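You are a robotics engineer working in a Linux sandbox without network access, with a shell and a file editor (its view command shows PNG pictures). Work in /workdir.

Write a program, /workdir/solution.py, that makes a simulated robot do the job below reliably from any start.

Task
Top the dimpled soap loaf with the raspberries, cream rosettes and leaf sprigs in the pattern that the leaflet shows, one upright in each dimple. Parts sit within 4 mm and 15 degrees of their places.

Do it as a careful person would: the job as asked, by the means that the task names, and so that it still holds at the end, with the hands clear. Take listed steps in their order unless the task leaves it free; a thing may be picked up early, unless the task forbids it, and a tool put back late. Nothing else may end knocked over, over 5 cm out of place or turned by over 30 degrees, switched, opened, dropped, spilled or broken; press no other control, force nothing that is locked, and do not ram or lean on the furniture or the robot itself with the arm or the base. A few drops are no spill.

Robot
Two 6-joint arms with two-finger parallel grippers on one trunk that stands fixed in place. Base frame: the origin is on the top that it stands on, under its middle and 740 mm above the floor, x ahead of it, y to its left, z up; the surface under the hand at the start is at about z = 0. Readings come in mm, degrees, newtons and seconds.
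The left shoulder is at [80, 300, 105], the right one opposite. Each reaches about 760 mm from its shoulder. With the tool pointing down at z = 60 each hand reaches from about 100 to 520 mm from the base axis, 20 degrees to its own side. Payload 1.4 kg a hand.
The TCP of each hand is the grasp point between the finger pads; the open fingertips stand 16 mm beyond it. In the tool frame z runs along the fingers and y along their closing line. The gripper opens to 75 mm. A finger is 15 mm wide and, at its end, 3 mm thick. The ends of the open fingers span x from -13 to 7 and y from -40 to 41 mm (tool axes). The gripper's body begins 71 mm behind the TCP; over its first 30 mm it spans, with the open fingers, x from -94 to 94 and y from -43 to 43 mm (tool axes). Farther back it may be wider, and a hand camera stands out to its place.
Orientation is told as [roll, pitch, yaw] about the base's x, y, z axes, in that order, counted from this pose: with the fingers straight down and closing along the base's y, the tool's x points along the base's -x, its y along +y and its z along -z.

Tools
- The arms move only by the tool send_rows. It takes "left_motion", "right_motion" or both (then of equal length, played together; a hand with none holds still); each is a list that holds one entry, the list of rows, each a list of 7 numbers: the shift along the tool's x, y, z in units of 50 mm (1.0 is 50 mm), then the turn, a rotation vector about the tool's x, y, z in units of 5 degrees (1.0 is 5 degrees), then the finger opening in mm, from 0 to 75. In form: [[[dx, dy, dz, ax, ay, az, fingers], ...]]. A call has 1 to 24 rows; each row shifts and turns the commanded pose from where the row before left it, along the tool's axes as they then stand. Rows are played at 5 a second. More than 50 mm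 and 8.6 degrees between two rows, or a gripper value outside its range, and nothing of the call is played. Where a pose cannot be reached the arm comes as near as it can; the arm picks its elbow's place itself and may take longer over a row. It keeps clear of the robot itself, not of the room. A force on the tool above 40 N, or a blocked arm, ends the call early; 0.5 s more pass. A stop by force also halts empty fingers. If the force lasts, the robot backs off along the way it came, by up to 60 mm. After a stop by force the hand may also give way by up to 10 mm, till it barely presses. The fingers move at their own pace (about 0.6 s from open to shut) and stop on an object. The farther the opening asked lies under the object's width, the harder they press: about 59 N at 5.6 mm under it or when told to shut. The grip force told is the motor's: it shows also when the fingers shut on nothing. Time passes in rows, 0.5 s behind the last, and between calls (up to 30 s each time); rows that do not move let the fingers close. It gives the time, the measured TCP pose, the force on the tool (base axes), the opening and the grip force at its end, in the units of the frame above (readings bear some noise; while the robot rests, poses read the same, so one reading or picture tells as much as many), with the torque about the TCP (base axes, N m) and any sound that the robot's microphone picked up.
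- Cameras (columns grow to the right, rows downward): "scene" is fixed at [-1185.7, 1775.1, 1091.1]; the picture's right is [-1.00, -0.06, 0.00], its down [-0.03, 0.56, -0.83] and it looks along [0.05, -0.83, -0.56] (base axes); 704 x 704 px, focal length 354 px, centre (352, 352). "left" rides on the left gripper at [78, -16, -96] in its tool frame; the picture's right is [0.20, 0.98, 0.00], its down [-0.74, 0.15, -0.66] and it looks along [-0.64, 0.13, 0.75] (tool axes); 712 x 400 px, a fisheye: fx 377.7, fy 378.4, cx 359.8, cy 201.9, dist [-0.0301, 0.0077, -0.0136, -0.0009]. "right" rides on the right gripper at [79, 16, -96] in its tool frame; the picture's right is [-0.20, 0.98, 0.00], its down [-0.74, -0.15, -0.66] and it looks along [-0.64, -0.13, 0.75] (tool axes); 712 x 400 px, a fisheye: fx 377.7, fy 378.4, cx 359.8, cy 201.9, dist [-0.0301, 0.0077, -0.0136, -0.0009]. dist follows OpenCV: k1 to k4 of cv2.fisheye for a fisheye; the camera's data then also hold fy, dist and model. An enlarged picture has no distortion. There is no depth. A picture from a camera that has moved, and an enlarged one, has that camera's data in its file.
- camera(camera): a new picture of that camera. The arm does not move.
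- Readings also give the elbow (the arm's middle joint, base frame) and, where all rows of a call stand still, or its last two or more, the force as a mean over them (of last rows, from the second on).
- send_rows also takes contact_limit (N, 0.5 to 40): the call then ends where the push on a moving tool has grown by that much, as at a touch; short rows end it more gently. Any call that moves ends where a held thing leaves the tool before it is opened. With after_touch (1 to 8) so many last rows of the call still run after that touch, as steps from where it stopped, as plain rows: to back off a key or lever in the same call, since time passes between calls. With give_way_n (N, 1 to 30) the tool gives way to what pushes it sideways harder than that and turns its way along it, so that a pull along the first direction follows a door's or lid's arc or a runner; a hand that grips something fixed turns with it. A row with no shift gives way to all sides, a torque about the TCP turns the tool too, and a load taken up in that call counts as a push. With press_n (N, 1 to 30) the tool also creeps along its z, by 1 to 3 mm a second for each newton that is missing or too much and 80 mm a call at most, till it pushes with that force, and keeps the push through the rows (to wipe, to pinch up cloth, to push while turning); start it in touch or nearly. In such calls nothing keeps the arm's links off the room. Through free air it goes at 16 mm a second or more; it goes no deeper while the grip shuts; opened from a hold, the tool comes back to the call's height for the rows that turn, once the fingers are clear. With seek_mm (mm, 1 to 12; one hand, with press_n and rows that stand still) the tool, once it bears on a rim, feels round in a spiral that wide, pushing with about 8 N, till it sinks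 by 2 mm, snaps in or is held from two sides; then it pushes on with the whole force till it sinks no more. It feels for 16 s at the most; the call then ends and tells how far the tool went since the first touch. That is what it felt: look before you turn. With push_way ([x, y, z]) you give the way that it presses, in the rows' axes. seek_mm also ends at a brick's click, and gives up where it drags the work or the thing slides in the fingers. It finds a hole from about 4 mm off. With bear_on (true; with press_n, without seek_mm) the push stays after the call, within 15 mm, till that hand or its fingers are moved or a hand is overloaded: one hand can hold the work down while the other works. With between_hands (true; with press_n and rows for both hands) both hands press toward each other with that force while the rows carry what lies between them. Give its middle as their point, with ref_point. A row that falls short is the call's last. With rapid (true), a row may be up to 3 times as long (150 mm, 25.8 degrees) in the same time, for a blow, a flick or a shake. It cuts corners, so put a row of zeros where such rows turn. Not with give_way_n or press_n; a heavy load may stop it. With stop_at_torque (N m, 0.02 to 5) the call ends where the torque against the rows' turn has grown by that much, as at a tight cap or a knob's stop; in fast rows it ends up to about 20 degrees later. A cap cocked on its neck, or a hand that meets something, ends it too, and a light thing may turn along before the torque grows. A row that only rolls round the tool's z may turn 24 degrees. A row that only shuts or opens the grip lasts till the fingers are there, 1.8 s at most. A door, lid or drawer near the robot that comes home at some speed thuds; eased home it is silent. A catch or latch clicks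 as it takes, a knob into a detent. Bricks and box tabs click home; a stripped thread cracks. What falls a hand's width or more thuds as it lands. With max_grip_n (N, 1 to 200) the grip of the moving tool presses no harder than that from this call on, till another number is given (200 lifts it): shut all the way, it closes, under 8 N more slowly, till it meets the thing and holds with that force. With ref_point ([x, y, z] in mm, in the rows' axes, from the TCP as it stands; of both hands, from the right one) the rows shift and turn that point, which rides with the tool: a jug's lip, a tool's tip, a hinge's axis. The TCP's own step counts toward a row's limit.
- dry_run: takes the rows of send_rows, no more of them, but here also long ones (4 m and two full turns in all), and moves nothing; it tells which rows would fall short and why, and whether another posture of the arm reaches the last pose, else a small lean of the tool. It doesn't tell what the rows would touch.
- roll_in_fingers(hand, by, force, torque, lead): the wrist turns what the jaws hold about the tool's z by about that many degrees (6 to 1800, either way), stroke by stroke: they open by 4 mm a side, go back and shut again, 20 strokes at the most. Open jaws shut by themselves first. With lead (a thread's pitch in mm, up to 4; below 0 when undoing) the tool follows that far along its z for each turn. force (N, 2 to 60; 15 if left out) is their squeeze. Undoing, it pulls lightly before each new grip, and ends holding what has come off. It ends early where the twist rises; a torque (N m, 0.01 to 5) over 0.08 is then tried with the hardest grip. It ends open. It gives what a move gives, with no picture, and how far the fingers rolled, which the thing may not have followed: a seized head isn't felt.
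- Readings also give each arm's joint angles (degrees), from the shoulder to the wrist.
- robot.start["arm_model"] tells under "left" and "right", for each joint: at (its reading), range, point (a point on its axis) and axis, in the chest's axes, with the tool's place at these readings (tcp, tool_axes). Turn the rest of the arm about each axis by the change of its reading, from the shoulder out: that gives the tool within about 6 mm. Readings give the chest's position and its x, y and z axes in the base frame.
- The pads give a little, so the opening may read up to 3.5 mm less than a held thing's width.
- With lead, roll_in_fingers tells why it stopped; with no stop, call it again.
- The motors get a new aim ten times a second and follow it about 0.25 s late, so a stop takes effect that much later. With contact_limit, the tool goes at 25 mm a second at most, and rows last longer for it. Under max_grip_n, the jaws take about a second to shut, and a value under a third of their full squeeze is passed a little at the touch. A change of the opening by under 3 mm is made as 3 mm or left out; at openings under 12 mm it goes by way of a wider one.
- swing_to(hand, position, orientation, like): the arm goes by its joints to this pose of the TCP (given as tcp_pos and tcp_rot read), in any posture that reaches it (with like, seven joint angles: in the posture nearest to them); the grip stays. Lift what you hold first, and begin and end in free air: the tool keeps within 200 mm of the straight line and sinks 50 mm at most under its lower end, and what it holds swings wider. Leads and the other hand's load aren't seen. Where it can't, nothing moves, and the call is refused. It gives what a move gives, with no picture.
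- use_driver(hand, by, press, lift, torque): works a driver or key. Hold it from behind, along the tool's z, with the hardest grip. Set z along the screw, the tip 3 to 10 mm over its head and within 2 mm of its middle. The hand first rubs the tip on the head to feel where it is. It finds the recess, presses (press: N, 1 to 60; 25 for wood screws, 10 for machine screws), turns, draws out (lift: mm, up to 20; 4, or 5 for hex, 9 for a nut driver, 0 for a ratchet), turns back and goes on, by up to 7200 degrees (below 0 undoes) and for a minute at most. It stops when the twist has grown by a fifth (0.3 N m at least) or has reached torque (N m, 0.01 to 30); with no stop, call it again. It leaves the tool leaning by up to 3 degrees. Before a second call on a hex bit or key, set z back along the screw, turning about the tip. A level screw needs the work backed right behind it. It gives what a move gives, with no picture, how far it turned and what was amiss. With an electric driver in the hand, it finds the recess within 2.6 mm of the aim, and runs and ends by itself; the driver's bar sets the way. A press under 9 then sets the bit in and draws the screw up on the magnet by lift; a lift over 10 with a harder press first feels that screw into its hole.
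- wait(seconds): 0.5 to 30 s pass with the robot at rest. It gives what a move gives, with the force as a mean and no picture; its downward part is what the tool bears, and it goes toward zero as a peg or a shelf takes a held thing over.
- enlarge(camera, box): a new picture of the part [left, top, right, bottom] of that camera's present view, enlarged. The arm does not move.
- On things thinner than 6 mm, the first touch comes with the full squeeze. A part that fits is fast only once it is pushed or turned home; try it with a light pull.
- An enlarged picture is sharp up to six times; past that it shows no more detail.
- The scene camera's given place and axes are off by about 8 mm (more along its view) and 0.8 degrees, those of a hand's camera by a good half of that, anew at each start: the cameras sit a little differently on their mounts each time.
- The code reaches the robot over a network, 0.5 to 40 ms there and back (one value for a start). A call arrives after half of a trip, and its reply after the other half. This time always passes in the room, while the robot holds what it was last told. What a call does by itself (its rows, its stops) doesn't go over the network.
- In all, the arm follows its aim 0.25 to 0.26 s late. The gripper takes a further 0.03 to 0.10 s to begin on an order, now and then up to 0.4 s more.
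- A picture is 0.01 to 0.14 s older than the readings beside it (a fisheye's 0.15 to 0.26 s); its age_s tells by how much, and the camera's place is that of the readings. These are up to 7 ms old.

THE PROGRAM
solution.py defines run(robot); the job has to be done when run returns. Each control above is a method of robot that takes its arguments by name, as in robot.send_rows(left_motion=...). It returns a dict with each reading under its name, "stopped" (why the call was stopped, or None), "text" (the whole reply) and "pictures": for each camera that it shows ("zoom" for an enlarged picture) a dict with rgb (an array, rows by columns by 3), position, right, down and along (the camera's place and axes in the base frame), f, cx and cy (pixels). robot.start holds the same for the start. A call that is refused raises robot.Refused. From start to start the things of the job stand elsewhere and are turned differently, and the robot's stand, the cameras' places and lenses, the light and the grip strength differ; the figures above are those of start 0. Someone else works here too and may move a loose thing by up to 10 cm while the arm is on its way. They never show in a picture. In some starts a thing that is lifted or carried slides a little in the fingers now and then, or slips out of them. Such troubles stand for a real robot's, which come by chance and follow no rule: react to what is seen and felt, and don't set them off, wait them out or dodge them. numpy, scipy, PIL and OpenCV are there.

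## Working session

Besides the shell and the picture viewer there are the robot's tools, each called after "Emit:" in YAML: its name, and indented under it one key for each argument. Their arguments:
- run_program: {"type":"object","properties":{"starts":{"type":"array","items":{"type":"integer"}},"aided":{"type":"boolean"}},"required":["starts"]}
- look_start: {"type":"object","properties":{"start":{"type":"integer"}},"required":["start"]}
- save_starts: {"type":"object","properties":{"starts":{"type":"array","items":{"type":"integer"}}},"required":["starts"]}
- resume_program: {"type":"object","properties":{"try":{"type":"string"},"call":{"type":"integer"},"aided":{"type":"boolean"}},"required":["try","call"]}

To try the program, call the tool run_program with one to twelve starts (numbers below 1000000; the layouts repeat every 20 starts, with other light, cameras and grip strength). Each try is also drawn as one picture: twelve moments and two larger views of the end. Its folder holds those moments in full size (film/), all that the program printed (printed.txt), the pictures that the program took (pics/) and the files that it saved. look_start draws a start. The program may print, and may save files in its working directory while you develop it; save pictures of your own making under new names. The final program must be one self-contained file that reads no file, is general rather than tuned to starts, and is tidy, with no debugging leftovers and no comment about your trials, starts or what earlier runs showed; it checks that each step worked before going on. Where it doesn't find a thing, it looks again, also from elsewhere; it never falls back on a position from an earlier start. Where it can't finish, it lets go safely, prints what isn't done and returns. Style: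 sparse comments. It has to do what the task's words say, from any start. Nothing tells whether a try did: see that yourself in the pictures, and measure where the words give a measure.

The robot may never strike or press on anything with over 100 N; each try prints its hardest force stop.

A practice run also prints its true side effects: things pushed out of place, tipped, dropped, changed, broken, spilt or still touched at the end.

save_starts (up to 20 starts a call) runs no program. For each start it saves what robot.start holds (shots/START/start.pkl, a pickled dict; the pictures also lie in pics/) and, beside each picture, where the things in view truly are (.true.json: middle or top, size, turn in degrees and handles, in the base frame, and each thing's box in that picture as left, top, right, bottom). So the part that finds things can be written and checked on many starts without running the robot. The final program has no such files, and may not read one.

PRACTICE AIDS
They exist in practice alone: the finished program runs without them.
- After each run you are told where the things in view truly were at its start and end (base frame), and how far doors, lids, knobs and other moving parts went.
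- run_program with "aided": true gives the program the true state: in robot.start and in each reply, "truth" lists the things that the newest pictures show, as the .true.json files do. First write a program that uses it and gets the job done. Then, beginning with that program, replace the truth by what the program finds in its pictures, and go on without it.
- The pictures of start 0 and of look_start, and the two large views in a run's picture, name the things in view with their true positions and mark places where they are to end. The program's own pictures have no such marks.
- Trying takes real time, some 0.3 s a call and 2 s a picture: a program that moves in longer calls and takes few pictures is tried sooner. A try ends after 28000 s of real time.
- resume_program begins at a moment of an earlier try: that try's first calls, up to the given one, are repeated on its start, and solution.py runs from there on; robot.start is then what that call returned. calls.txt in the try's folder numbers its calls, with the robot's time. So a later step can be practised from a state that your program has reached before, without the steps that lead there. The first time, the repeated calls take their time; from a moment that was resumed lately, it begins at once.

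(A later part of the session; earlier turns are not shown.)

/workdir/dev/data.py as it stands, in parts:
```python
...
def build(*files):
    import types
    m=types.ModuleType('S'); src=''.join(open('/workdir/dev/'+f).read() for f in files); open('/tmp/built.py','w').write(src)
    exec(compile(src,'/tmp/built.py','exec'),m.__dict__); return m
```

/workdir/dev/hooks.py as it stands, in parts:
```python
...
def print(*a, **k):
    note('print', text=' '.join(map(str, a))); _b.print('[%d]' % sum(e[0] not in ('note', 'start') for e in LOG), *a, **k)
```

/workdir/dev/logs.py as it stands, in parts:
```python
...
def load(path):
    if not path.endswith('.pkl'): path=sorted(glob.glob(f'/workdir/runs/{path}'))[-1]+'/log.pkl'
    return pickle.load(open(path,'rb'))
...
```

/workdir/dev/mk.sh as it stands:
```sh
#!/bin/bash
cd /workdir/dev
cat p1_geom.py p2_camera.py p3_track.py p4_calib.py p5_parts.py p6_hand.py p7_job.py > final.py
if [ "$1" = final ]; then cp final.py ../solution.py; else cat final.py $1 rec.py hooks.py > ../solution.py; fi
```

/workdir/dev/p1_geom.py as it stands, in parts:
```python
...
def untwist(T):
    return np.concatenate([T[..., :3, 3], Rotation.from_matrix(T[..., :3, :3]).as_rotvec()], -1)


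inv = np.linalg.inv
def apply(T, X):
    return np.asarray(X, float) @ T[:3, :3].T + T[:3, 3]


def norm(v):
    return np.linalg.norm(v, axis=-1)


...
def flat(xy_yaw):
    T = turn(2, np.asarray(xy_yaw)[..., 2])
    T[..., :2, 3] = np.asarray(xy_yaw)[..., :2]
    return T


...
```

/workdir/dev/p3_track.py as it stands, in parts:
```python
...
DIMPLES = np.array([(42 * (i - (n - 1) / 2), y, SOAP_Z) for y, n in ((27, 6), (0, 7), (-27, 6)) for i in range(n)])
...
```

```bash
cd /workdir/dev && cat rec.py hooks.py logs.py data.py mock.py view.py
```

```text
# ---- development only: records every call
import pickle as _pk, time as _time, traceback as _tb
LOG = []
def note(tag, **kw): LOG.append(('note', tag, kw))
class Recorder:
    def __init__(s, robot):
        s._r = robot; s.start = robot.start; s.Refused = robot.Refused; s.n = 0; s.truth = robot.start.get('truth')
        LOG.append(('start', {}, s._pack(robot.start)))
    def _pack(s, r):
        d = {k: v for k, v in r.items() if k != 'pictures'}; d['pictures'] = {}
        for c, p in r.get('pictures', {}).items():
            p = dict(p); p['png'] = cv2.imencode('.png', p.pop('rgb'), [cv2.IMWRITE_PNG_COMPRESSION, 1])[1].tobytes(); d['pictures'][c] = p
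        return d
    def __getattr__(s, name):
        def call(**kw):
            r = getattr(s._r, name)(**kw); s.n += 1
            if r.get('truth'): s.truth = r['truth']
            LOG.append((name, kw, s._pack(r)))
            return r
        return call
_run = run
def run(robot):
    t0 = _time.time()
    try: _run(Recorder(robot))
    except Exception: _tb.print_exc(file=__import__('sys').stdout)
    finally:
        _pk.dump(LOG, open('log.pkl', 'wb')); print('real %.0f s, cpu %.0f s, %d entries' % (_time.time() - t0, _time.process_time(), len(LOG)))


# ---- development only: what the job saw and did
import builtins as _b
REC = [None]
def _wrap(owner, name, after):
    old = owner[name] if isinstance(owner, dict) else getattr(owner, name)
    def new(*a, **k):
        r = old(*a, **k); after(r, *a, **k); return r
    if isinstance(owner, dict): owner[name] = new
    else: setattr(owner, name, new)
def _enter(owner, name, before):
    old = getattr(owner, name)
    def new(*a, **k):
        before(*a, **k); return old(*a, **k)
    setattr(owner, name, new)
def _stack():
    import sys; f = sys._getframe(); out = []
    while f:
        n = f.f_code.co_name
        if n not in ('new', '_stack', '<lambda>', 'run', 'work', '<module>') and n[0] != '_' and f.f_globals is globals(): out.append(n)
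        f = f.f_back
    return '<'.join(out)
JOB = [None]
def _scene():
    s = JOB[0].scene
    return dict(loaf=s.loaf, card=s.card, topped=dict(s.topped), loose=[(p.kind, p.T) for p in s.loose], stands=len(JOB[0].stands))
def _looked(p, hand):
    p.index = len(LOG) - 1
    note('look', side=hand.side, pose=p.hand, q=hand.q, play=hand.play, w=hand.width, mount=hand.camera.mount, cast=hand.camera.cast.copy(), errors=hand.errors,
         held=None if hand.held is None else (hand.held.kind, hand.held.T), scene=_scene(), where=_stack(), others=[(h.side, h.angles) for h in JOB[0].hands])
_enter(Job, 'get_ready', lambda j: JOB.__setitem__(0, j))
_wrap(Hand, 'look', _looked)
_wrap(Hand, 'move', lambda r, h, *g, **k: note('move', side=h.side, goal=g[-1], pose=h.pose, q=h.q, cmd=h.command, bias=h.bias.copy(), extra=k.get('extra', 0), where=_stack()))
_wrap(Hand, 'grip', lambda r, h, w: note('grip', side=h.side, to=w, w=h.width, pose=h.pose, where=_stack()))
_wrap(globals(), 'fit_part', lambda r, p, free, kind, guess, *a, **k: 'spot_parts' in _stack() or note('part', pic=p.index, kind=kind, guess=guess, eye=p.eye, T=r and r.T, share=r and r.share(), where=_stack()))
_wrap(Job, 'note_loaf', lambda r, j, h, p: note('loaf', pic=p.index, here=r, hand=p.hand, loaf=j.scene.loaf, misfit=j.misfit, stands=len(j.stands), where=_stack()))
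_enter(Job, 'pick', lambda j, h, part, *a: note('pick', side=h.side, kind=part.kind, T=part.T))
_enter(Job, 'place', lambda j, h, d, *a: note('place', side=h.side, kind=h.held.kind, dimple=d, grip=h.held.T))
def print(*a, **k):
    note('print', text=' '.join(map(str, a))); _b.print('[%d]' % sum(e[0] not in ('note', 'start') for e in LOG), *a, **k)
import pickle, glob, cv2, numpy as np
def load(path):
    if not path.endswith('.pkl'): path=sorted(glob.glob(f'/workdir/runs/{path}'))[-1]+'/log.pkl'
    return pickle.load(open(path,'rb'))
def unpack(r):
    r=dict(r); r['pictures']={c:dict(p,rgb=cv2.imdecode(np.frombuffer(p['png'],np.uint8),1)) for c,p in r['pictures'].items()}
    return r
from logs import *
import numpy as np
def survey(S, pat):
    """yields dicts: start, side, tag, q, way, w, data, truth"""
    out=[]
    for path in sorted(glob.glob(f'/workdir/runs/{pat}')):
        L=load(path+'/log.pkl'); start=unpack(L[0][2]); st=path.split('/')[-1]; things={}
        for t,kw,r in L:
            if t in('camera','start'):
                for x in r.get('truth',[]): things[(x['name'],tuple(x['centre']))]=x
        for i,(t,kw,r) in enumerate(L):
            if t=='camera':
                k=L[i-1][2]
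                out.append(dict(run=st,start=start,side=k['side'],tag=k['tag_'],q=k['q'],way=k['way'],w=k['w'],data=unpack(r)['pictures'][k['side']],truth=r.get('truth'),things=list(things.values())))
    return out
def old(S,pat='004_start*'):
    out=[]
    for path in sorted(glob.glob(f'/workdir/runs/{pat}')):
        L=pickle.load(open(path+'/log.pkl','rb')); start=L[0][1]; prev={}; way={}
        for t,r,k in L[1:]:
            side=k['side']; rd=k['read']; c=S.Chain(start,side)
            q=c.ik(S.pose(S.Rotation.from_euler('xyz',rd[side+'_tcp_rot'],degrees=True).as_matrix(),rd[side+'_tcp_pos'])@S.DOWN@S.TIP)
            way[side]=np.clip(way.get(side,0)+(q-prev.get(side,q))/(0.15*S.DEG),-1,1); prev[side]=q
            if side in r['pictures']: out.append(dict(run=path.split('/')[-1],start=start,side=side,tag=t,q=q,way=way[side],w=rd[side+'_grip_width'],data=r['pictures'][side],truth=r.get('truth'),things=r.get('truth')))
    return out
def start_pose(S,start,side): return S.pose(S.Rotation.from_euler('xyz',start[side+'_tcp_rot'],degrees=True).as_matrix(),start[side+'_tcp_pos'])@S.DOWN@S.TIP
def build(*files):
    import types
    m=types.ModuleType('S'); src=''.join(open('/workdir/dev/'+f).read() for f in files); open('/tmp/built.py','w').write(src)
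    exec(compile(src,'/tmp/built.py','exec'),m.__dict__); return m
import sys,pickle,numpy as np,importlib.util
spec=importlib.util.spec_from_file_location('sol','/workdir/solution.py'); S=importlib.util.module_from_spec(spec); spec.loader.exec_module(S)
class M:
    Refused=Exception
    def __init__(s):
        s.start=pickle.load(open('../shots/0/start.pkl','rb')); s.r=dict(s.start); s.r['stopped']=None
        s.T={h:S.pose(S.Rotation.from_euler('xyz',s.r[h+'_tcp_rot'],degrees=True).as_matrix(),s.r[h+'_tcp_pos'])@S.DOWN for h in('left','right')}
    def send_rows(s,**k):
        for h in s.T:
            for r in k.get(h+'_motion',[[]])[0]: s.T[h]=s.T[h]@S.twist(np.array(r[:6])*([50]*3+[5*S.DEG]*3))
            s.r[h+'_tcp_pos']=s.T[h][:3,3]; s.r[h+'_tcp_rot']=S.Rotation.from_matrix((s.T[h]@S.DOWN)[:3,:3]).as_euler('xyz',degrees=True)
        return dict(s.r)
    def camera(s,camera): print(camera,s.r[camera+'_tcp_pos'],s.r[camera+'_tcp_rot']); return dict(s.r)
S._run(M())
import pickle, sys, numpy as np, cv2
from PIL import Image
def mosaic(ims, cols, out, scale=1.0, labels=None):
    h = max(i.shape[0] for i in ims); w = max(i.shape[1] for i in ims)
    rows = (len(ims) + cols - 1) // cols
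    W = np.zeros((rows * h, cols * w, 3), np.uint8)
    for k, im in enumerate(ims):
        im = np.ascontiguousarray(im).copy()
        if im.ndim == 2: im = np.dstack([im] * 3)
        if labels: cv2.putText(im, str(labels[k]), (5, 18), 0, 0.55, (0, 255, 255), 1, cv2.LINE_AA)
        W[k // cols * h:k // cols * h + im.shape[0], k % cols * w:k % cols * w + im.shape[1]] = im
    if scale != 1: W = cv2.resize(W, None, fx=scale, fy=scale, interpolation=cv2.INTER_AREA if scale < 1 else cv2.INTER_CUBIC)
    Image.fromarray(W).save(out)
```

```bash
cd /workdir/dev && rm -f D.pkl D2.pkl D3.pkl D4.pkl && ./mk.sh && python mock.py 2>&1 | tail -20; df -h /workdir | tail -1
```

```text
left [306.95010258 202.32103037 383.66313138] [  61.14394878   26.43881294 -111.03562704]
right [ 434.2758146  -438.15760482  389.96604348] [  57.7165594    36.88261399 -101.25305586]
left [204.14417758 101.92616856 288.2229685 ] [-38.37602383   3.08269155  36.25987938]
right [ 510.37993748 -150.74248327  408.87659962] [-63.2067752   15.44597163 116.2574095 ]
right [131.6982261  151.3023673  217.35247693] [ 27.77002501  34.44296386 -18.44931688]
right [ 258.86787719 -205.47819949  199.28037855] [ 18.69163067  35.71392828 -84.50999365]
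left [329.35416784 328.85953538 375.17293175] [-65.0273657   39.529517    89.02174298]
Traceback (most recent call last):
  File "/workdir/dev/mock.py", line 14, in <module>
    S._run(M())
    ~~~~~~^^^^^
  File "/workdir/solution.py", line 1252, in run
    Job(robot).work()
    ~~~~~~~~~~~~~~~^^
  File "/workdir/solution.py", line 1229, in work
    self.find_loaf()
    ~~~~~~~~~~~~~~^^
  File "/workdir/solution.py", line 1028, in find_loaf
    raise Mishap("the loaf is not to be seen")
sol.Mishap: the loaf is not to be seen
/dev/vda        252G  2.1G   80G   3% /
```

Emit:
run_program:
  starts: [3,9]
  aided: true

```text
start 3: the program ran to its end; ended at 666 s after 377 calls; force stops 0; side effects: none; picture: runs/007_start3/film.png
truly, at the start (base frame, mm): dimpled soap loaf middle [312.0, 91.0, 44.0], turned -79.0 degrees; raspberry embed middle [271.0, 428.0, 14.0], turned -90.0 degrees; raspberry embed middle [271.0, 382.0, 14.0], turned -43.0 degrees; raspberry embed middle [272.0, 336.0, 14.0], turned 4.0 degrees; raspberry embed middle [317.0, 428.0, 14.0], turned 51.0 degrees; raspberry embed middle [360.0, 372.0, 14.0], turned -37.0 degrees; raspberry embed middle [318.0, 336.0, 14.0], turned 145.0 degrees; raspberry embed middle [363.0, 428.0, 14.0], turned -168.0 degrees; raspberry embed middle [357.0, 330.0, 14.0], turned 5.0 degrees; cream rosette middle [273.0, -149.0, 15.0], turned -90.0 degrees; cream rosette middle [273.0, -195.0, 15.0], turned -43.0 degrees; cream rosette middle [273.0, -241.0, 15.0], turned 4.0 degrees; cream rosette middle [319.0, -149.0, 15.0], turned 51.0 degrees; cream rosette middle [319.0, -195.0, 15.0], turned 98.0 degrees; cream rosette middle [319.0, -241.0, 15.0], turned 145.0 degrees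; leaf sprig middle [365.0, -149.0, 17.0], turned -90.0 degrees
truly, at the end (base frame, mm): dimpled soap loaf middle [312.0, 91.0, 44.0], turned -79.0 degrees; raspberry embed middle [298.0, 26.0, 83.0], turned -108.0 degrees; raspberry embed middle [305.0, 133.0, 83.0], turned -78.0 degrees; raspberry embed middle [336.0, -33.0, 83.0], turned -55.0 degrees; raspberry embed middle [351.0, 35.0, 83.0], turned 11.0 degrees; raspberry embed middle [327.0, 159.0, 83.0], turned -49.0 degrees; raspberry embed middle [275.0, 147.0, 85.0], turned 132.0 degrees; raspberry embed middle [290.0, 214.0, 83.0], turned 138.0 degrees; raspberry embed middle [321.0, 49.0, 83.0], turned -44.0 degrees; cream rosette middle [282.0, 106.0, 84.0], turned -95.0 degrees; cream rosette middle [327.0, 8.0, 84.0], turned -42.0 degrees; cream rosette middle [306.0, -18.0, 84.0], turned 19.0 degrees; cream rosette middle [319.0, -149.0, 15.0], turned 51.0 degrees; cream rosette middle [319.0, -195.0, 15.0], turned 98.0 degrees; cream rosette middle [342.0, 76.0, 84.0], turned 174.0 degrees; leaf sprig middle [289.0, 64.0, 86.0], turned -75.0 degrees
[110] raspberry 6 (array([1.8, 1.4]), np.float64(1.0))
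[112] a raspberry is not where it was
[127] raspberry 1 (array([1.7, 0.7]), np.float64(1.0))
[144] raspberry 14 (array([1.4, 0.3]), np.float64(0.93))
[162] raspberry 8 (array([-0. , -0.2]), np.float64(0.99))
[179] raspberry 10 (array([1.5, 1. ]), np.float64(1.0))
[198] raspberry 4 (array([-0. , -1.3]), np.float64(0.99))
[215] raspberry 17 (array([0.8, 1.4]), np.float64(0.97))
[233] raspberry 12 (array([ 0.1, -0.1]), np.float64(0.97))
[252] cream rosette 0 (array([-0.1,  1.3]), np.float64(0.75))
[269] cream rosette 7 (array([0.5, 1.9]), np.float64(0.82))
[287] cream rosette 3 (array([-0.8,  0.6]), np.float64(0.91))
[305] cream rosette 15 (array([-0.4,  0.3]), np.float64(0.72))
[323] leaf sprig 16 (array([ 0.3, -1.1]), np.float64(0.73))
[341] leaf sprig 9 (array([ 0.7, -0.6]), np.float64(0.74))
[358] leaf sprig 2 (array([ 0.2, -0.4]), np.float64(0.81))
[376] leaf sprig 13 (array([-1.5, -0.6]), np.float64(0.78))
[376] no part can be brought to its dimple
[376] no part can be brought to its dimple
[376] no part can be brought to its dimple
[376] no part can be brought to its dimple
[376] no part can be brought to its dimple
[377] real 1067 s, cpu 40 s, 922 entries

start 9: the program ran to its end; ended at 0 s after 1 calls; force stops 0; side effects: none; picture: runs/007_start9/film.png
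truly, at the start (base frame, mm): dimpled soap loaf middle [331.0, 53.0, 44.0], turned -88.0 degrees; raspberry embed middle [270.0, 352.0, 14.0], turned 139.0 degrees; raspberry embed middle [371.0, 286.0, 14.0], turned 70.0 degrees; raspberry embed middle [271.0, 290.0, 14.0], turned 5.0 degrees; raspberry embed middle [315.0, 383.0, 14.0], turned 52.0 degrees; raspberry embed middle [316.0, 337.0, 14.0], turned 99.0 degrees; raspberry embed middle [317.0, 291.0, 14.0], turned 146.0 degrees; raspberry embed middle [361.0, 384.0, 14.0], turned -167.0 degrees; raspberry embed middle [362.0, 338.0, 14.0], turned -120.0 degrees; cream rosette middle [273.0, -199.0, 15.0], turned -90.0 degrees; cream rosette middle [273.0, -245.0, 15.0], turned -43.0 degrees; cream rosette middle [273.0, -291.0, 15.0], turned 4.0 degrees; cream rosette middle [319.0, -199.0, 15.0], turned 51.0 degrees; cream rosette middle [319.0, -245.0, 15.0], turned 98.0 degrees; cream rosette middle [319.0, -291.0, 15.0], turned 145.0 degrees; leaf sprig middle [365.0, -199.0, 17.0], turned -90.0 degrees
truly, at the end (base frame, mm): dimpled soap loaf middle [331.0, 53.0, 44.0], turned -88.0 degrees; raspberry embed middle [270.0, 352.0, 14.0], turned 139.0 degrees; raspberry embed middle [371.0, 286.0, 14.0], turned 70.0 degrees; raspberry embed middle [271.0, 290.0, 14.0], turned 5.0 degrees; raspberry embed middle [315.0, 383.0, 14.0], turned 52.0 degrees; raspberry embed middle [316.0, 337.0, 14.0], turned 99.0 degrees; raspberry embed middle [317.0, 291.0, 14.0], turned 146.0 degrees; raspberry embed middle [361.0, 384.0, 14.0], turned -167.0 degrees; raspberry embed middle [362.0, 338.0, 14.0], turned -120.0 degrees; cream rosette middle [273.0, -199.0, 15.0], turned -90.0 degrees; cream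 rosette middle [273.0, -245.0, 15.0], turned -43.0 degrees; cream rosette middle [273.0, -291.0, 15.0], turned 4.0 degrees; cream rosette middle [319.0, -199.0, 15.0], turned 51.0 degrees; cream rosette middle [319.0, -245.0, 15.0], turned 98.0 degrees; cream rosette middle [319.0, -291.0, 15.0], turned 145.0 degrees; leaf sprig middle [365.0, -199.0, 17.0], turned -90.0 degrees
Traceback (most recent call last):
  File "solution.py", line 1278, in run
    try: _run(Recorder(robot))
         ~~~~^^^^^^^^^^^^^^^^^
  File "solution.py", line 1252, in run
    Job(robot).work()
    ~~~~~~~~~~~~~~~^^
  File "solution.py", line 1228, in work
    self.get_ready()
    ~~~~~~~~~~~~~~^^
  File "solution.py", line 1296, in new
    before(*a, **k); return old(*a, **k)
                            ~~~^^^^^^^^^
  File "solution.py", line 910, in get_ready
    hand.move(grasp_pose((min(p[0] - 60, 290), p[1], max(p[2], 135)), 0, 12 * DEG), self.home(hand))
    ~~~~~~~~~^^^^^^^^^^^^^^^^^^^^^^^^^^^^^^^^^^^^^^^^^^^^^^^^^^^^^^^^^^^^^^^^^^^^^^^^^^^^^^^^^^^^^^^
  File "solution.py", line 1290, in new
    r = old(*a, **k); after(r, *a, **k); return r
  File "solution.py", line 701, in move
    self.send(np.array(path))
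    ~~~~~~~~~^^^^^^^^^^^^^^^^
  File "solution.py", line 667, in send
    reply = self.robot.send_rows(**{self.side + "_motion": [rows[i:i + 24]]}, **options)
  File "solution.py", line 1270, in call
    r = getattr(s._r, name)(**kw); s.n += 1
Refused: 75.1 is not a number from 0 to 75
[0] real 0 s, cpu 1 s, 1 entries
```

View /workdir/runs/007_start3/film.png

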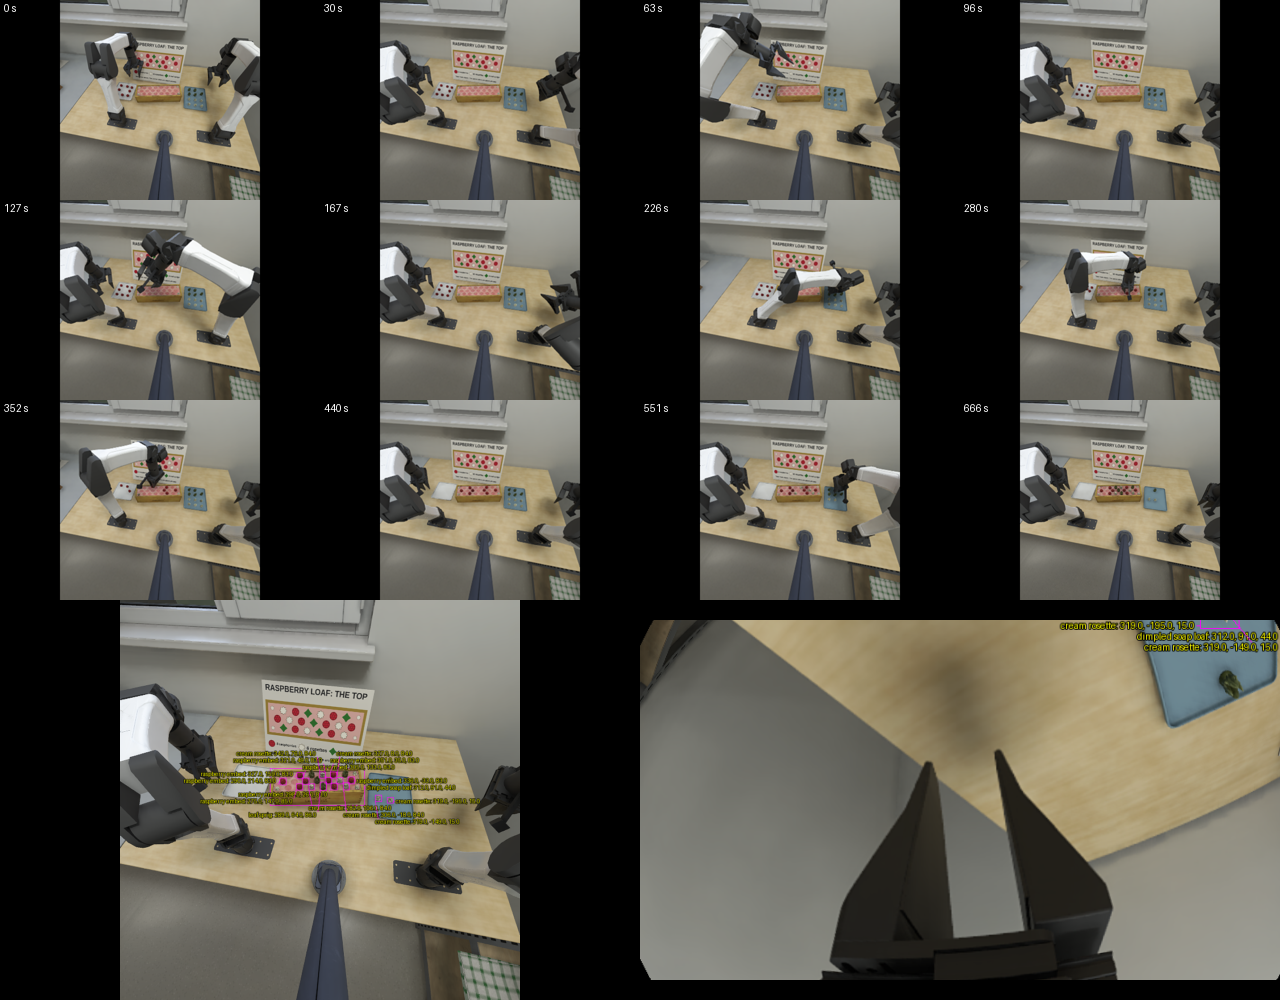

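```bash
cd /workdir/runs/007_start3 && ls && head -c 1500 calls.txt && ls pics | wc -l && du -sh .
```

```text
calls.txt
film
film.png
log.pkl
pics
printed.txt
solution.py
1 3.9 s send_rows
2 7.6 s send_rows
3 10.4 s send_rows
4 15.5 s send_rows
5 15.6 s camera
6 17.4 s send_rows
7 17.4 s camera
8 19.2 s send_rows
9 19.2 s camera
10 22.1 s send_rows
11 24.8 s send_rows
12 29.8 s send_rows
13 29.8 s camera
14 31.6 s send_rows
15 31.6 s camera
16 33.4 s send_rows
17 33.4 s camera
18 36.3 s send_rows
19 40.9 s send_rows
20 41.0 s camera
21 46.6 s send_rows
22 49.0 s send_rows
23 49.0 s camera
24 54.7 s send_rows
25 59.0 s send_rows
26 59.1 s camera
27 63.4 s send_rows
28 63.4 s camera
29 67.1 s send_rows
30 67.1 s camera
31 72.8 s send_rows
32 73.6 s send_rows
33 73.6 s camera
34 77.0 s send_rows
35 77.1 s camera
36 82.7 s send_rows
37 83.6 s send_rows
38 83.6 s camera
39 89.2 s send_rows
40 91.0 s send_rows
41 91.0 s camera
42 95.9 s send_rows
43 101.5 s send_rows
44 102.4 s send_rows
45 102.4 s camera
46 105.1 s send_rows
47 105.2 s camera
48 110.8 s send_rows
49 113.3 s send_rows
50 113.3 s camera
51 117.8 s send_rows
52 117.8 s camera
53 122.7 s send_rows
54 122.8 s camera
55 127.5 s send_rows
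56 127.5 s camera
57 133.2 s send_rows
58 134.9 s send_rows
59 135.0 s camera
60 138.0 s send_rows
61 138.1 s camera
62 143.6 s send_rows
63 146.1 s send_rows
64 146.1 s camera
65 150.8 s send_rows
66 155.4 s send_rows
67 155.4 s camera
68 158.1 s send_rows
69 158.1 s camera
70 162.6 s send_rows
71 166.9 s send_rows
72 167.0 s camera
73 171.8 s send_rows
74 176.3 s send_rows
75 176.3 s camera
76 181.9 s send_rows
77 181.9 s camera
78 186.1 s send_rows
79204
88M	.
```

```bash
cd /workdir/dev && cat > a1.py <<'EOF'
import sys; from logs import *
np.set_printoptions(precision=1,suppress=True,linewidth=170)
L=load(sys.argv[1]); n=0
a,b=(int(x) for x in sys.argv[2:4])
from data import build
S=build('p1_geom.py')
for i,(t,kw,r) in enumerate(L):
    if t not in('note','start'): n+=1
    if not a<=n<=b: continue
    if t=='note':
        if kw=='move':
            g=r['goal']
            e=S.untwist(S.inv(g)@r['pose']) if g.ndim==2 else None
            print(n,'move',r['side'],r['where'],'pos',r['pose'][:3,3], '' if e is None else ('err',r['pose'][:3,3]-g[:3,3],e[3:]/S.DEG),'bias',r['bias']/S.DEG*10)
        elif kw=='grip': print(n,'grip',r['to'],r['w'],r['where'])
        elif kw=='part': print(n,'part',r['kind'],r['where'],None if r['T'] is None else (r['T'][:3,3],(S.inv(r['guess'])@r['T'])[:3,3],round(r['share'],2)))
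        elif kw=='loaf': print(n,'loaf',None if r['here'] is None else (S.inv(r['loaf'])@r['here'])[:3,3],round(r['misfit']),r['stands'])
        elif kw in('pick','place'): print(n,kw,{k:(v[:3,3] if isinstance(v,np.ndarray) else v) for k,v in r.items()})
        elif kw=='print': print(n,'PRINT',r['text'])
    elif t=='send_rows':
        s='left' if 'left_motion' in kw else 'right'
        print(n,'   rows',len(kw[s+'_motion'][0]),'F',np.array(r[s+'_ft_force']),'w',r[s+'_grip_width'],'g',r[s+'_gripper_force'],r['stopped'] or '', r.get('sound') or '')
EOF
python a1.py 007_start3 90 150; python - <<'EOF'
from logs import *
L=load('007_start3')
r=[r for t,kw,r in L if t=='camera'][-1]
print(r.keys()); print(r['truth'][:3])
r=[r for t,kw,r in L if t=='send_rows'][60]
print(r.keys()); print(r['text'])
EOF
```

```text
90    rows 20 F [ 0.7 -0.1  0. ] w 74.9 g 0.0  
90 move left survey<find_parts pos [260.4 404.  181.3]  bias [-0.4  1.2 -1.2  2.7 -1.  -2.4]
91 loaf None 150 1
92    rows 19 F [-0.9  3.1 -0.2] w 74.9 g 0.1  
92 move left survey<find_parts pos [ 422.9 -155.4  140.7]  bias [ 0.7  1.6 -2.7  4.2 -0.7 -2. ]
93 loaf [-0.3  0.2 -2.2] 152 1
93 pick {'side': 'left', 'kind': 0, 'T': array([275.2, 332.6,   4. ])}
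94    rows 24 F [2.  0.5 0.9] w 30.0 g 0.1  
95    rows 7 F [0.3 0.5 0. ] w 30.0 g 0.0  
95 move left travel<pick pos [276.1 333.6  45.8] ('err', array([ 0.9,  1. , -0.7]), array([-0. , -0.2,  0.2])) bias [ 1.2  2.  -2.4  3.  -0.7 -0.9]
97    rows 4 F [-1.2  0.6  0.1] w 30.0 g 0.1  
97 move left reach<pick pos [277.4 332.9  36.1] ('err', array([ 0.5, -0. , -0.4]), array([ 0. , -0.1,  0. ])) bias [ 1.1  2.3 -2.3  2.4 -0.7 -0.8]
98    rows 5 F [0.8 1.1 0.3] w 30.0 g 0.0  
98 move left reach<pick pos [277.9 332.9  10.6] ('err', array([ 1. , -0. ,  0.1]), array([ 0. , -0.2,  0. ])) bias [ 0.9  2.4 -2.4  1.9 -0.7 -0.9]
99    rows 2 F [ 0.7 -0.5 -0.6] w 30.0 g 0.0  
99 move left reach<pick pos [277.8 332.9  10.7] ('err', array([ 0.9, -0. ,  0.2]), array([-0. , -0.1, -0. ])) bias [ 0.9  2.4 -2.4  1.9 -0.7 -0.9]
100    rows 2 F [ 0.6 -0.5  0.4] w 30.0 g 0.1  
100 move left reach<pick pos [276.1 332.6  10.6] ('err', array([-0.8, -0.3,  0.1]), array([-0. ,  0.2,  0. ])) bias [ 0.9  2.4 -2.4  1.9 -0.7 -0.9]
101    rows 5 F [0.9 0.8 0.8] w 19.8 g 9.0  
101 grip 0 19.8 pick
102    rows 6 F [ 0.9 -1.3 -0.4] w 19.8 g 9.3  
102 move left pick pos [275.6 331.5  38.5] ('err', array([-0.2, -0.7,  0.2]), array([0. , 0.1, 0. ])) bias [ 0.3  2.5 -2.6  2.3 -0.9 -1.4]
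102 place {'side': 'left', 'kind': 0, 'dimple': 6, 'grip': array([0.6, 0. , 6.4])}
103    rows 19 F [ 3.5 -3.2  1.8] w 19.8 g 9.1  
103 move left travel<place pos [336.  -35.6 121.3]  bias [ 0.8  2.1 -2.8  2.5  0.  -0.7]
104 loaf [-1.3  0.2 -1.3] 157 1
104 part 0 check_grip<place (array([336.8, -36.5, 115.4]), array([0.1, 0. , 0.3]), np.float64(0.95))
105    rows 6 F [-1.5  0.7 -0.9] w 19.8 g 9.2  
105 move left reach<place pos [336.8 -36.6  90.6] ('err', array([ 0.6,  0. , -0.3]), array([-0.1,  0. , -0.1])) bias [ 0.9  2.3 -3.1  2.5 -0.3 -0.8]
106 loaf [-0.3  0.8 -0.2] 159 1
106 part 0 check_grip<place (array([337.9, -37.1,  84.5]), array([-0.,  0.,  0.]), np.float64(0.95))
107    rows 4 F [-1.3  1.7 -0.5] w 19.8 g 9.0  
107 move left reach<place pos [335.1 -36.2  82.4] ('err', array([-0.2, -0.2,  0.2]), array([ 0. , -0. ,  0.2])) bias [ 0.8  2.2 -3.   2.5 -0.2 -0.4]
108    rows 5 F [ 0.5 -0.6  0. ] w 27.0 g 0.0  
108 grip 26.8 27.0 place
109    rows 6 F [-1.8  0.7 -0.6] w 27.0 g 0.1  
109 move left place pos [337.  -38.2 116.3] ('err', array([ 0.5, -0.4,  1.4]), array([ 0. , -0.2,  0.1])) bias [ 1.3  2.  -3.5  2.5 -0.1 -0.2]
110 loaf [-0.7  0.5 -0.3] 163 1
110 part 0 place (array([334.8, -35.6,  75.5]), array([1.8, 1.4, 0. ]), np.float64(1.0))
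110 PRINT raspberry 6 (array([1.8, 1.4]), np.float64(1.0))
110 pick {'side': 'left', 'kind': 0, 'T': array([277.5, 379.7,   4. ])}
111    rows 20 F [ 0.5 -0.5  0. ] w 30.0 g 0.0  
111 move left travel<pick pos [277.3 378.2  46. ] ('err', array([-0.2, -1.5, -0.5]), array([-0.3,  0.2, -0.1])) bias [-0.2  2.2 -3.3  2.7 -1.3 -1.7]
112 PRINT a raspberry is not where it was
112 pick {'side': 'left', 'kind': 0, 'T': array([276.7, 425.8,   4. ])}
113    rows 14 F [0.1 0.1 0.3] w 30.0 g 0.0  
113 move left travel<pick pos [276.6 425.7  47.3] ('err', array([-0.1, -0.1,  0.8]), array([-0.1, -0.3,  0.1])) bias [-0.4  1.2 -3.   2.6 -1.6 -1.5]
115    rows 3 F [ 0.4 -1.2  0.2] w 30.0 g 0.0  
115 move left reach<pick pos [275.9 426.8  36.4] ('err', array([-0.6, -0. , -0.1]), array([0.1, 0.2, 0. ])) bias [-0.1  1.7 -3.4  3.2 -1.2 -1.1]
116    rows 5 F [-2.3 -2.3 -0.3] w 30.0 g 0.0  
116 move left reach<pick pos [276.  426.7  10.9] ('err', array([-0.5, -0.1,  0.4]), array([0.1, 0.1, 0. ])) bias [ 0.8  1.6 -3.6  3.8 -0.5 -0.6]
117    rows 5 F [0.2 0.7 0.4] w 18.6 g 9.4  
117 grip 0 18.6 pick
118    rows 6 F [-0.1 -0.2 -0.1] w 18.6 g 9.1  
118 move left pick pos [275.6 425.8  36.9] ('err', array([ 0.1, -0.6, -0.6]), array([ 0. ,  0.3, -0.1])) bias [ 0.5  2.4 -3.9  4.2 -0.4 -1.1]
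118 place {'side': 'left', 'kind': 0, 'dimple': 1, 'grip': array([-0.1,  0. ,  5.5])}
119    rows 20 F [-1.7  2.1 -0.8] w 18.6 g 9.1  
119 move left travel<place pos [298.4  19.3 121. ]  bias [ 0.9  3.2 -5.4  5.   0.5 -0.7]
120 loaf [-0.2  0.   0.2] 164 1
120 part 0 check_grip<place (array([299.7,  19. , 116. ]), array([ 0.4, -0. ,  0.5]), np.float64(0.94))
121    rows 6 F [ 1.9  0.1 -0.7] w 18.6 g 8.8  
121 move left reach<place pos [298.3  19.9  90.3] ('err', array([ 0.4, -0.3, -0.5]), array([-0.1, -0. ,  0. ])) bias [ 1.   3.8 -5.8  5.   0.4 -0.7]
122 loaf [ 0.3 -0.1 -0.1] 167 1
122 part 0 check_grip<place (array([299.4,  19.7,  85.2]), array([0.1, 0. , 0.4]), np.float64(0.97))
123    rows 4 F [ 0.9 -0.5  1.1] w 18.6 g 9.1  
123 move left reach<place pos [298.9  20.4  81.5] ('err', array([ 0.9, -0.3,  0.4]), array([ 0.1,  0.1, -0.1])) bias [ 1.4  4.2 -6.7  5.3  0.8 -0.4]
124    rows 3 F [ 1.5 -0.2  1.2] w 18.6 g 9.3  
124 move left reach<place pos [298.   21.4  81. ] ('err', array([ 0.1,  0.7, -0.2]), array([-0. , -0. , -0.1])) bias [ 1.4  4.2 -6.7  5.3  0.8 -0.4]
125    rows 5 F [ 1.  -0.6  0.3] w 25.8 g 0.1  
125 grip 25.6 25.8 place
126    rows 6 F [-0.5  1.1 -0.3] w 25.8 g 0.0  
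126 move left place pos [298.6  21.3 110.5] ('err', array([ 0.4, -0.4, -0.6]), array([ 0.2, -0.1,  0.1])) bias [ 1.9  4.1 -6.1  4.3  1.   0. ]
127 loaf [-0.5  0.2  0.2] 168 1
127 part 0 place (array([297.7,  21.5,  75.4]), array([1.7, 0.7, 0. ]), np.float64(1.0))
127 PRINT raspberry 1 (array([1.7, 0.7]), np.float64(1.0))
127 pick {'side': 'left', 'kind': 0, 'T': array([322.9, 426.3,   4. ])}
128    rows 21 F [-1.1 -1.   1. ] w 28.9 g 0.1  
128 move left travel<pick pos [321.6 425.1  47.5] ('err', array([-1.3, -1.2,  1. ]), array([-0.3, -0. ,  0.2])) bias [ 1.1  2.8 -5.3  4.7  0.1 -0.3]
130    rows 3 F [-0.5 -0.2  0.4] w 28.9 g 0.0  
130 move left reach<pick pos [322.1 425.5  36.8] ('err', array([-0.6, -0.7,  0.3]), array([-0.1,  0.1,  0.1])) bias [ 0.7  2.3 -5.   5.  -0.2 -0.5]
131    rows 5 F [-0.3  0.3  0.5] w 28.9 g 0.1  
131 move left reach<pick pos [321.9 427.   10.5] ('err', array([-0.8,  0.7,  0. ]), array([-0.1, -0.1,  0.1])) bias [ 1.   1.9 -4.5  4.8 -0.3  0.1]
132    rows 2 F [-0.5  0.6  0.4] w 28.9 g 0.1  
132 move left reach<pick pos [322.5 426.6  10.8] ('err', array([-0.2,  0.3,  0.3]), array([-0.1, -0.1, -0.1])) bias [ 1.   1.9 -4.5  4.8 -0.3  0.1]
133    rows 5 F [ 0.2  0.2 -0.9] w 18.6 g 9.3  
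133 grip 0 18.6 pick
134    rows 5 F [-0.3  0.5 -0.8] w 18.6 g 9.4  
134 move left pick pos [322.4 424.3  36.7] ('err', array([-0.5, -0.3, -1. ]), array([-0. ,  0.2,  0. ])) bias [ 1.   2.4 -4.4  4.8 -0.4  0.1]
134 place {'side': 'left', 'kind': 0, 'dimple': 14, 'grip': array([0.5, 0. , 5.7])}
135    rows 20 F [-0.1 -0.4 -2.2] w 18.6 g 9.5  
135 move left travel<place pos [353.3  28.4 121.2]  bias [ 1.1  3.8 -5.9  5.8 -0.1  0.1]
136 loaf [-0.2  0.9 -0.2] 171 1
136 part 0 check_grip<place (array([353.9,  28.3, 115.7]), array([0.1, 0. , 0.2]), np.float64(0.97))
137    rows 6 F [ 2.  -1.5 -0.8] w 18.6 g 9.7  
137 move left reach<place pos [351.4  29.2  89.5] ('err', array([ 0.5, -0.5, -0.9]), array([-0.1,  0.1, -0.1])) bias [ 1.1  4.6 -6.4  5.8 -0.3 -0.3]
138    rows 2 F [ 1.5 -0.7  0.1] w 18.6 g 9.5  
138 move left reach<place pos [351.4  29.3  91. ] ('err', array([ 0.5, -0.4,  0.5]), array([ 0. , -0.1, -0.1])) bias [ 1.1  4.6 -6.4  5.8 -0.3 -0.3]
139 loaf [0.5 0.6 0. ] 175 1
139 part 0 check_grip<place (array([352. ,  29. ,  85.4]), array([ 0.1, -0. ,  0.1]), np.float64(0.97))
140    rows 4 F [ 0.4 -0.4 -0.2] w 18.6 g 9.4  
140 move left reach<place pos [352.9  31.8  82.2] ('err', array([1.7, 1.2, 0.9]), array([ 0.1, -0.2,  0.1])) bias [ 1.9  4.2 -6.4  5.5 -0.3  0.7]
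141    rows 3 F [0.5 0.4 0.3] w 18.6 g 9.9  
141 move left reach<place pos [351.6  31.3  81.9] ('err', array([0.4, 0.7, 0.6]), array([-0., -0., -0.])) bias [ 1.9  4.2 -6.4  5.5 -0.3  0.7]
142    rows 5 F [0.  0.2 0. ] w 25.5 g 0.1  
142 grip 25.6 25.5 place
143    rows 6 F [-1.8  1.  -0.9] w 25.5 g 0.1  
143 move left place pos [352.3  30.3 112.6] ('err', array([ 0.9, -1. ,  0.8]), array([ 0.1, -0.2, -0.1])) bias [ 2.1  4.5 -7.5  5.5 -0.2  0.3]
144 loaf [0.3 0.2 0.1] 177 1
144 part 0 place (array([351.4,  31.8,  75.1]), array([1.4, 0.3, 0. ]), np.float64(0.93))
144 PRINT raspberry 14 (array([1.4, 0.3]), np.float64(0.93))
144 pick {'side': 'left', 'kind': 0, 'T': array([360. , 327.3,   4. ])}
145    rows 18 F [ 0.2 -0.9  1.9] w 28.5 g 0.0  
145 move left travel<pick pos [359.7 325.5  46.5] ('err', array([-0.3, -1.8, -0. ]), array([-0.1, -0.3, -0. ])) bias [ 1.   3.5 -6.2  4.5 -0.6 -0.8]
147    rows 3 F [-0.6 -0.6  0.1] w 28.5 g 0.1  
147 move left reach<pick pos [359.2 326.5  35.9] ('err', array([-1.6, -0.4, -0.6]), array([ 0.2,  0.3, -0.2])) bias [ 1.2  3.5 -5.8  5.1 -0.1 -1.2]
148    rows 3 F [-1.2 -1.   0.4] w 28.5 g 0.0  
148 move left reach<pick pos [363.7 327.6  37.7] ('err', array([2.9, 0.6, 1.2]), array([-0. , -0.5,  0.1])) bias [ 1.2  3.5 -5.8  5.1 -0.1 -1.2]
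149    rows 5 F [0.9 0.3 0.6] w 28.5 g 0.0  
149 move left reach<pick pos [360.1 327.3  11.1] ('err', array([-0.8,  0.4,  0.6]), array([-0.1, -0.3,  0.1])) bias [ 1.5  2.1 -4.6  4.4 -0.2 -0.6]
150    rows 2 F [-0.4  0.7 -0.5] w 28.5 g 0.0  
150 move left reach<pick pos [359.6 326.8   8.5] ('err', array([-1.2, -0.1, -2. ]), array([-0. ,  0.5, -0.1])) bias [ 1.5  2.1 -4.6  4.4 -0.2 -0.6]
dict_keys(['stopped', 'text', 'taken', 'truth', 'pictures'])
[{'name': 'dimpled soap loaf', 'centre': [312.0, 91.0, 44.0], 'size': [332.0, 108.0, 87.0], 'yaw': -79.0, 'tilt': 0, 'foot_top_z': [0.0, 87.0]}, {'name': 'raspberry embed', 'centre': [298.0, 26.0, 83.0], 'size': [21.0, 21.0, 20.0], 'yaw': -108.0, 'tilt': 0, 'foot_top_z': [73.0, 93.0]}, {'name': 'raspberry embed', 'centre': [305.0, 133.0, 83.0], 'size': [21.0, 21.0, 20.0], 'yaw': -78.0, 'tilt': 0, 'foot_top_z': [73.0, 93.0]}]
dict_keys(['stopped', 'text', 'time_s', 'left_tcp_pos', 'left_tcp_rot', 'left_ft_force', 'left_moment', 'left_grip_width', 'left_gripper_force', 'left_joint angles', 'left_elbow', 'right_tcp_pos', 'right_tcp_rot', 'right_ft_force', 'right_moment', 'right_grip_width', 'right_gripper_force', 'right_joint angles', 'right_elbow', "left joints allow a turn about the tool's z of", 'chest position', 'chest axes', 'head pan, tilt', 'truth', 'pictures'])
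time_s: 233.3
left_tcp_pos: [268.2, 336.1, 57.6]
left_tcp_rot: [0.3, -16.2, 7.3]
left_ft_force: [0.3, 0.5, 0.0]
left_moment: [0.02, -0.01, 0.02]
left_grip_width: 30.0
left_gripper_force: 0.0
left_joint angles: [-9.6, -17.5, 0.0, 134.1, 47.1, 89.7, -2.2]
left_elbow: [2.1, 289.8, 357.1]
right_tcp_pos: [229.5, -412.0, 160.6]
right_tcp_rot: [-1.3, -15.7, -23.4]
right_ft_force: [-0.3, -0.3, 0.5]
right_moment: [0.0, 0.03, -0.01]
right_grip_width: 74.9
right_gripper_force: 0.1
right_joint angles: [-32.5, -19.4, 0.0, 111.9, 71.8, 88.8, -8.7]
right_elbow: [2.9, -264.0, 354.1]
left joints allow a turn about the tool's z of: [120.0, -130.0]
chest position: [0.0, -0.0, 104.9]
chest axes: [[1.0, 0.0, 0.0], [0.0, 1.0, 0.0], [0.0, 0.0, 1.0]]
head pan, tilt: [9.4, 58.0]
```

```bash
cd /workdir/dev && cat > a2.py <<'EOF'
import sys; from logs import *
np.set_printoptions(precision=1,suppress=True,linewidth=170)
from data import build
S=build('p1_geom.py','p2_camera.py','p3_track.py')
L=load(sys.argv[1]); n=0
loaf=None; seen={}
for i,(t,kw,r) in enumerate(L):
    if t not in('note','start'): n+=1
    if t in('camera','start'):
        for x in r.get('truth',[]):
            if 'loaf' in x['name'] and 'soap' in x['name']: loaf=x
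        for x in r.get('truth',[]):
            if x['centre'][2]>60 and x['size'][0]<40 and x['centre'][2]<92:
                T=S.flat((*loaf['centre'][:2],loaf['yaw']*S.DEG)); p=S.apply(S.inv(T),x['centre'])
                d=np.argmin(S.norm(S.DIMPLES[:,:2]-p[:2]))
                s=(x['name'],tuple(x['centre']),x['tilt'],tuple(x['foot_top_z']))
                if seen.get(d)!=s: print(n,d,s,p[:2]-S.DIMPLES[d,:2]); seen[d]=s
    if t=='note' and kw=='print': print(n,r['text'])
    if t=='note' and kw=='grip' and r['to']==0: print(n,'grip',r['w'],r['pose'][:3,3])
print([ (e[2]['loaf'][:3,3],np.arctan2(e[2]['loaf'][1,0],e[2]['loaf'][0,0])/S.DEG) for e in L if e[1]=='loaf' and e[2]['loaf'] is not None][::12])
EOF
python a2.py 007_start3
```

```text
101 grip 19.8 [275.8 332.2  10.3]
110 12 ('raspberry embed', (336.0, -33.0, 83.0), 0, (73.0, 93.0)) [ 0.3 -0.1]
110 raspberry 6 (array([1.8, 1.4]), np.float64(1.0))
112 a raspberry is not where it was
117 grip 18.6 [275.5 426.4   9.4]
127 17 ('raspberry embed', (298.0, 26.0, 83.0), 0, (73.0, 93.0)) [-1.9  0.9]
127 raspberry 1 (array([1.7, 0.7]), np.float64(1.0))
133 grip 18.6 [322.9 424.7   9.8]
144 4 ('raspberry embed', (351.0, 35.0, 83.0), 0, (73.0, 93.0)) [-0.6  0.6]
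144 raspberry 14 (array([1.4, 0.3]), np.float64(0.93))
152 grip 20.1 [361.5 326.7  10.6]
162 10 ('raspberry embed', (321.0, 49.0, 83.0), 0, (73.0, 93.0)) [0.9 0.8]
162 raspberry 8 (array([-0. , -0.2]), np.float64(0.99))
169 grip 20.1 [340.2 360.4   9.2]
179 8 ('raspberry embed', (305.0, 133.0, 83.0), 0, (73.0, 93.0)) [-0.6  1.1]
179 raspberry 10 (array([1.5, 1. ]), np.float64(1.0))
187 grip 20.1 [321.4 332.5  10.6]
198 14 ('raspberry embed', (275.0, 147.0, 85.0), 12, (72.0, 97.0)) [1.  1.4]
198 raspberry 4 (array([-0. , -1.3]), np.float64(0.99))
206 grip 19.8 [365.9 368.6  11.7]
215 1 ('raspberry embed', (327.0, 159.0, 83.0), 0, (73.0, 93.0)) [-0.9  0.7]
215 raspberry 17 (array([0.8, 1.4]), np.float64(0.97))
222 grip 18.6 [369.8 426.   12.1]
233 6 ('raspberry embed', (290.0, 214.0, 83.0), 0, (73.0, 93.0)) [1.1 1.9]
233 raspberry 12 (array([ 0.1, -0.1]), np.float64(0.97))
242 grip 20.1 [ 268.7 -243.5    9.5]
252 18 ('cream rosette', (306.0, -18.0, 84.0), 0, (73.0, 95.0)) [0.9 0.3]
252 cream rosette 0 (array([-0.1,  1.3]), np.float64(0.75))
259 grip 19.8 [ 272.4 -193.4   11.9]
269 11 ('cream rosette', (327.0, 8.0, 84.0), 0, (73.0, 95.0)) [ 0.3 -1.1]
269 cream rosette 7 (array([0.5, 1.9]), np.float64(0.82))
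277 grip 20.5 [ 271.  -150.7   12.4]
287 15 ('cream rosette', (282.0, 106.0, 84.0), 0, (73.0, 95.0)) [0.6 0.4]
287 cream rosette 3 (array([-0.8,  0.6]), np.float64(0.91))
294 grip 19.0 [ 317.  -245.5   13.4]
305 3 ('cream rosette', (342.0, 76.0, 84.0), 0, (73.0, 95.0)) [-0.6 -0.4]
305 cream rosette 15 (array([-0.4,  0.3]), np.float64(0.72))
312 grip 18.6 [ 363.5 -200.    10.5]
323 leaf sprig 16 (array([ 0.3, -1.1]), np.float64(0.73))
330 grip 20.1 [ 379.4 -251.9    9.9]
341 leaf sprig 9 (array([ 0.7, -0.6]), np.float64(0.74))
347 grip 18.6 [ 365.6 -149.9   10.3]
358 16 ('leaf sprig', (289.0, 64.0, 86.0), 0, (73.0, 99.0)) [ 1.1 -0.7]
358 leaf sprig 2 (array([ 0.2, -0.4]), np.float64(0.81))
365 grip 19.0 [ 408.4 -155.5    8.1]
376 leaf sprig 13 (array([-1.5, -0.6]), np.float64(0.78))
376 no part can be brought to its dimple
376 no part can be brought to its dimple
376 no part can be brought to its dimple
376 no part can be brought to its dimple
376 no part can be brought to its dimple
[(array([324.8,  91.7,   0. ]), np.float64(99.63856146026977)), (array([315.6,  87.7,   0. ]), np.float64(100.39394655743695)), (array([314.1,  87. ,   0. ]), np.float64(100.20846092439682)), (array([314. ,  87.1,   0. ]), np.float64(100.21630890628595)), (array([314.2,  86.8,   0. ]), np.float64(100.19701849686136)), (array([313.8,  86.4,   0. ]), np.float64(100.08036277112144)), (array([314. ,  86.8,   0. ]), np.float64(100.1417453297125))]
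```

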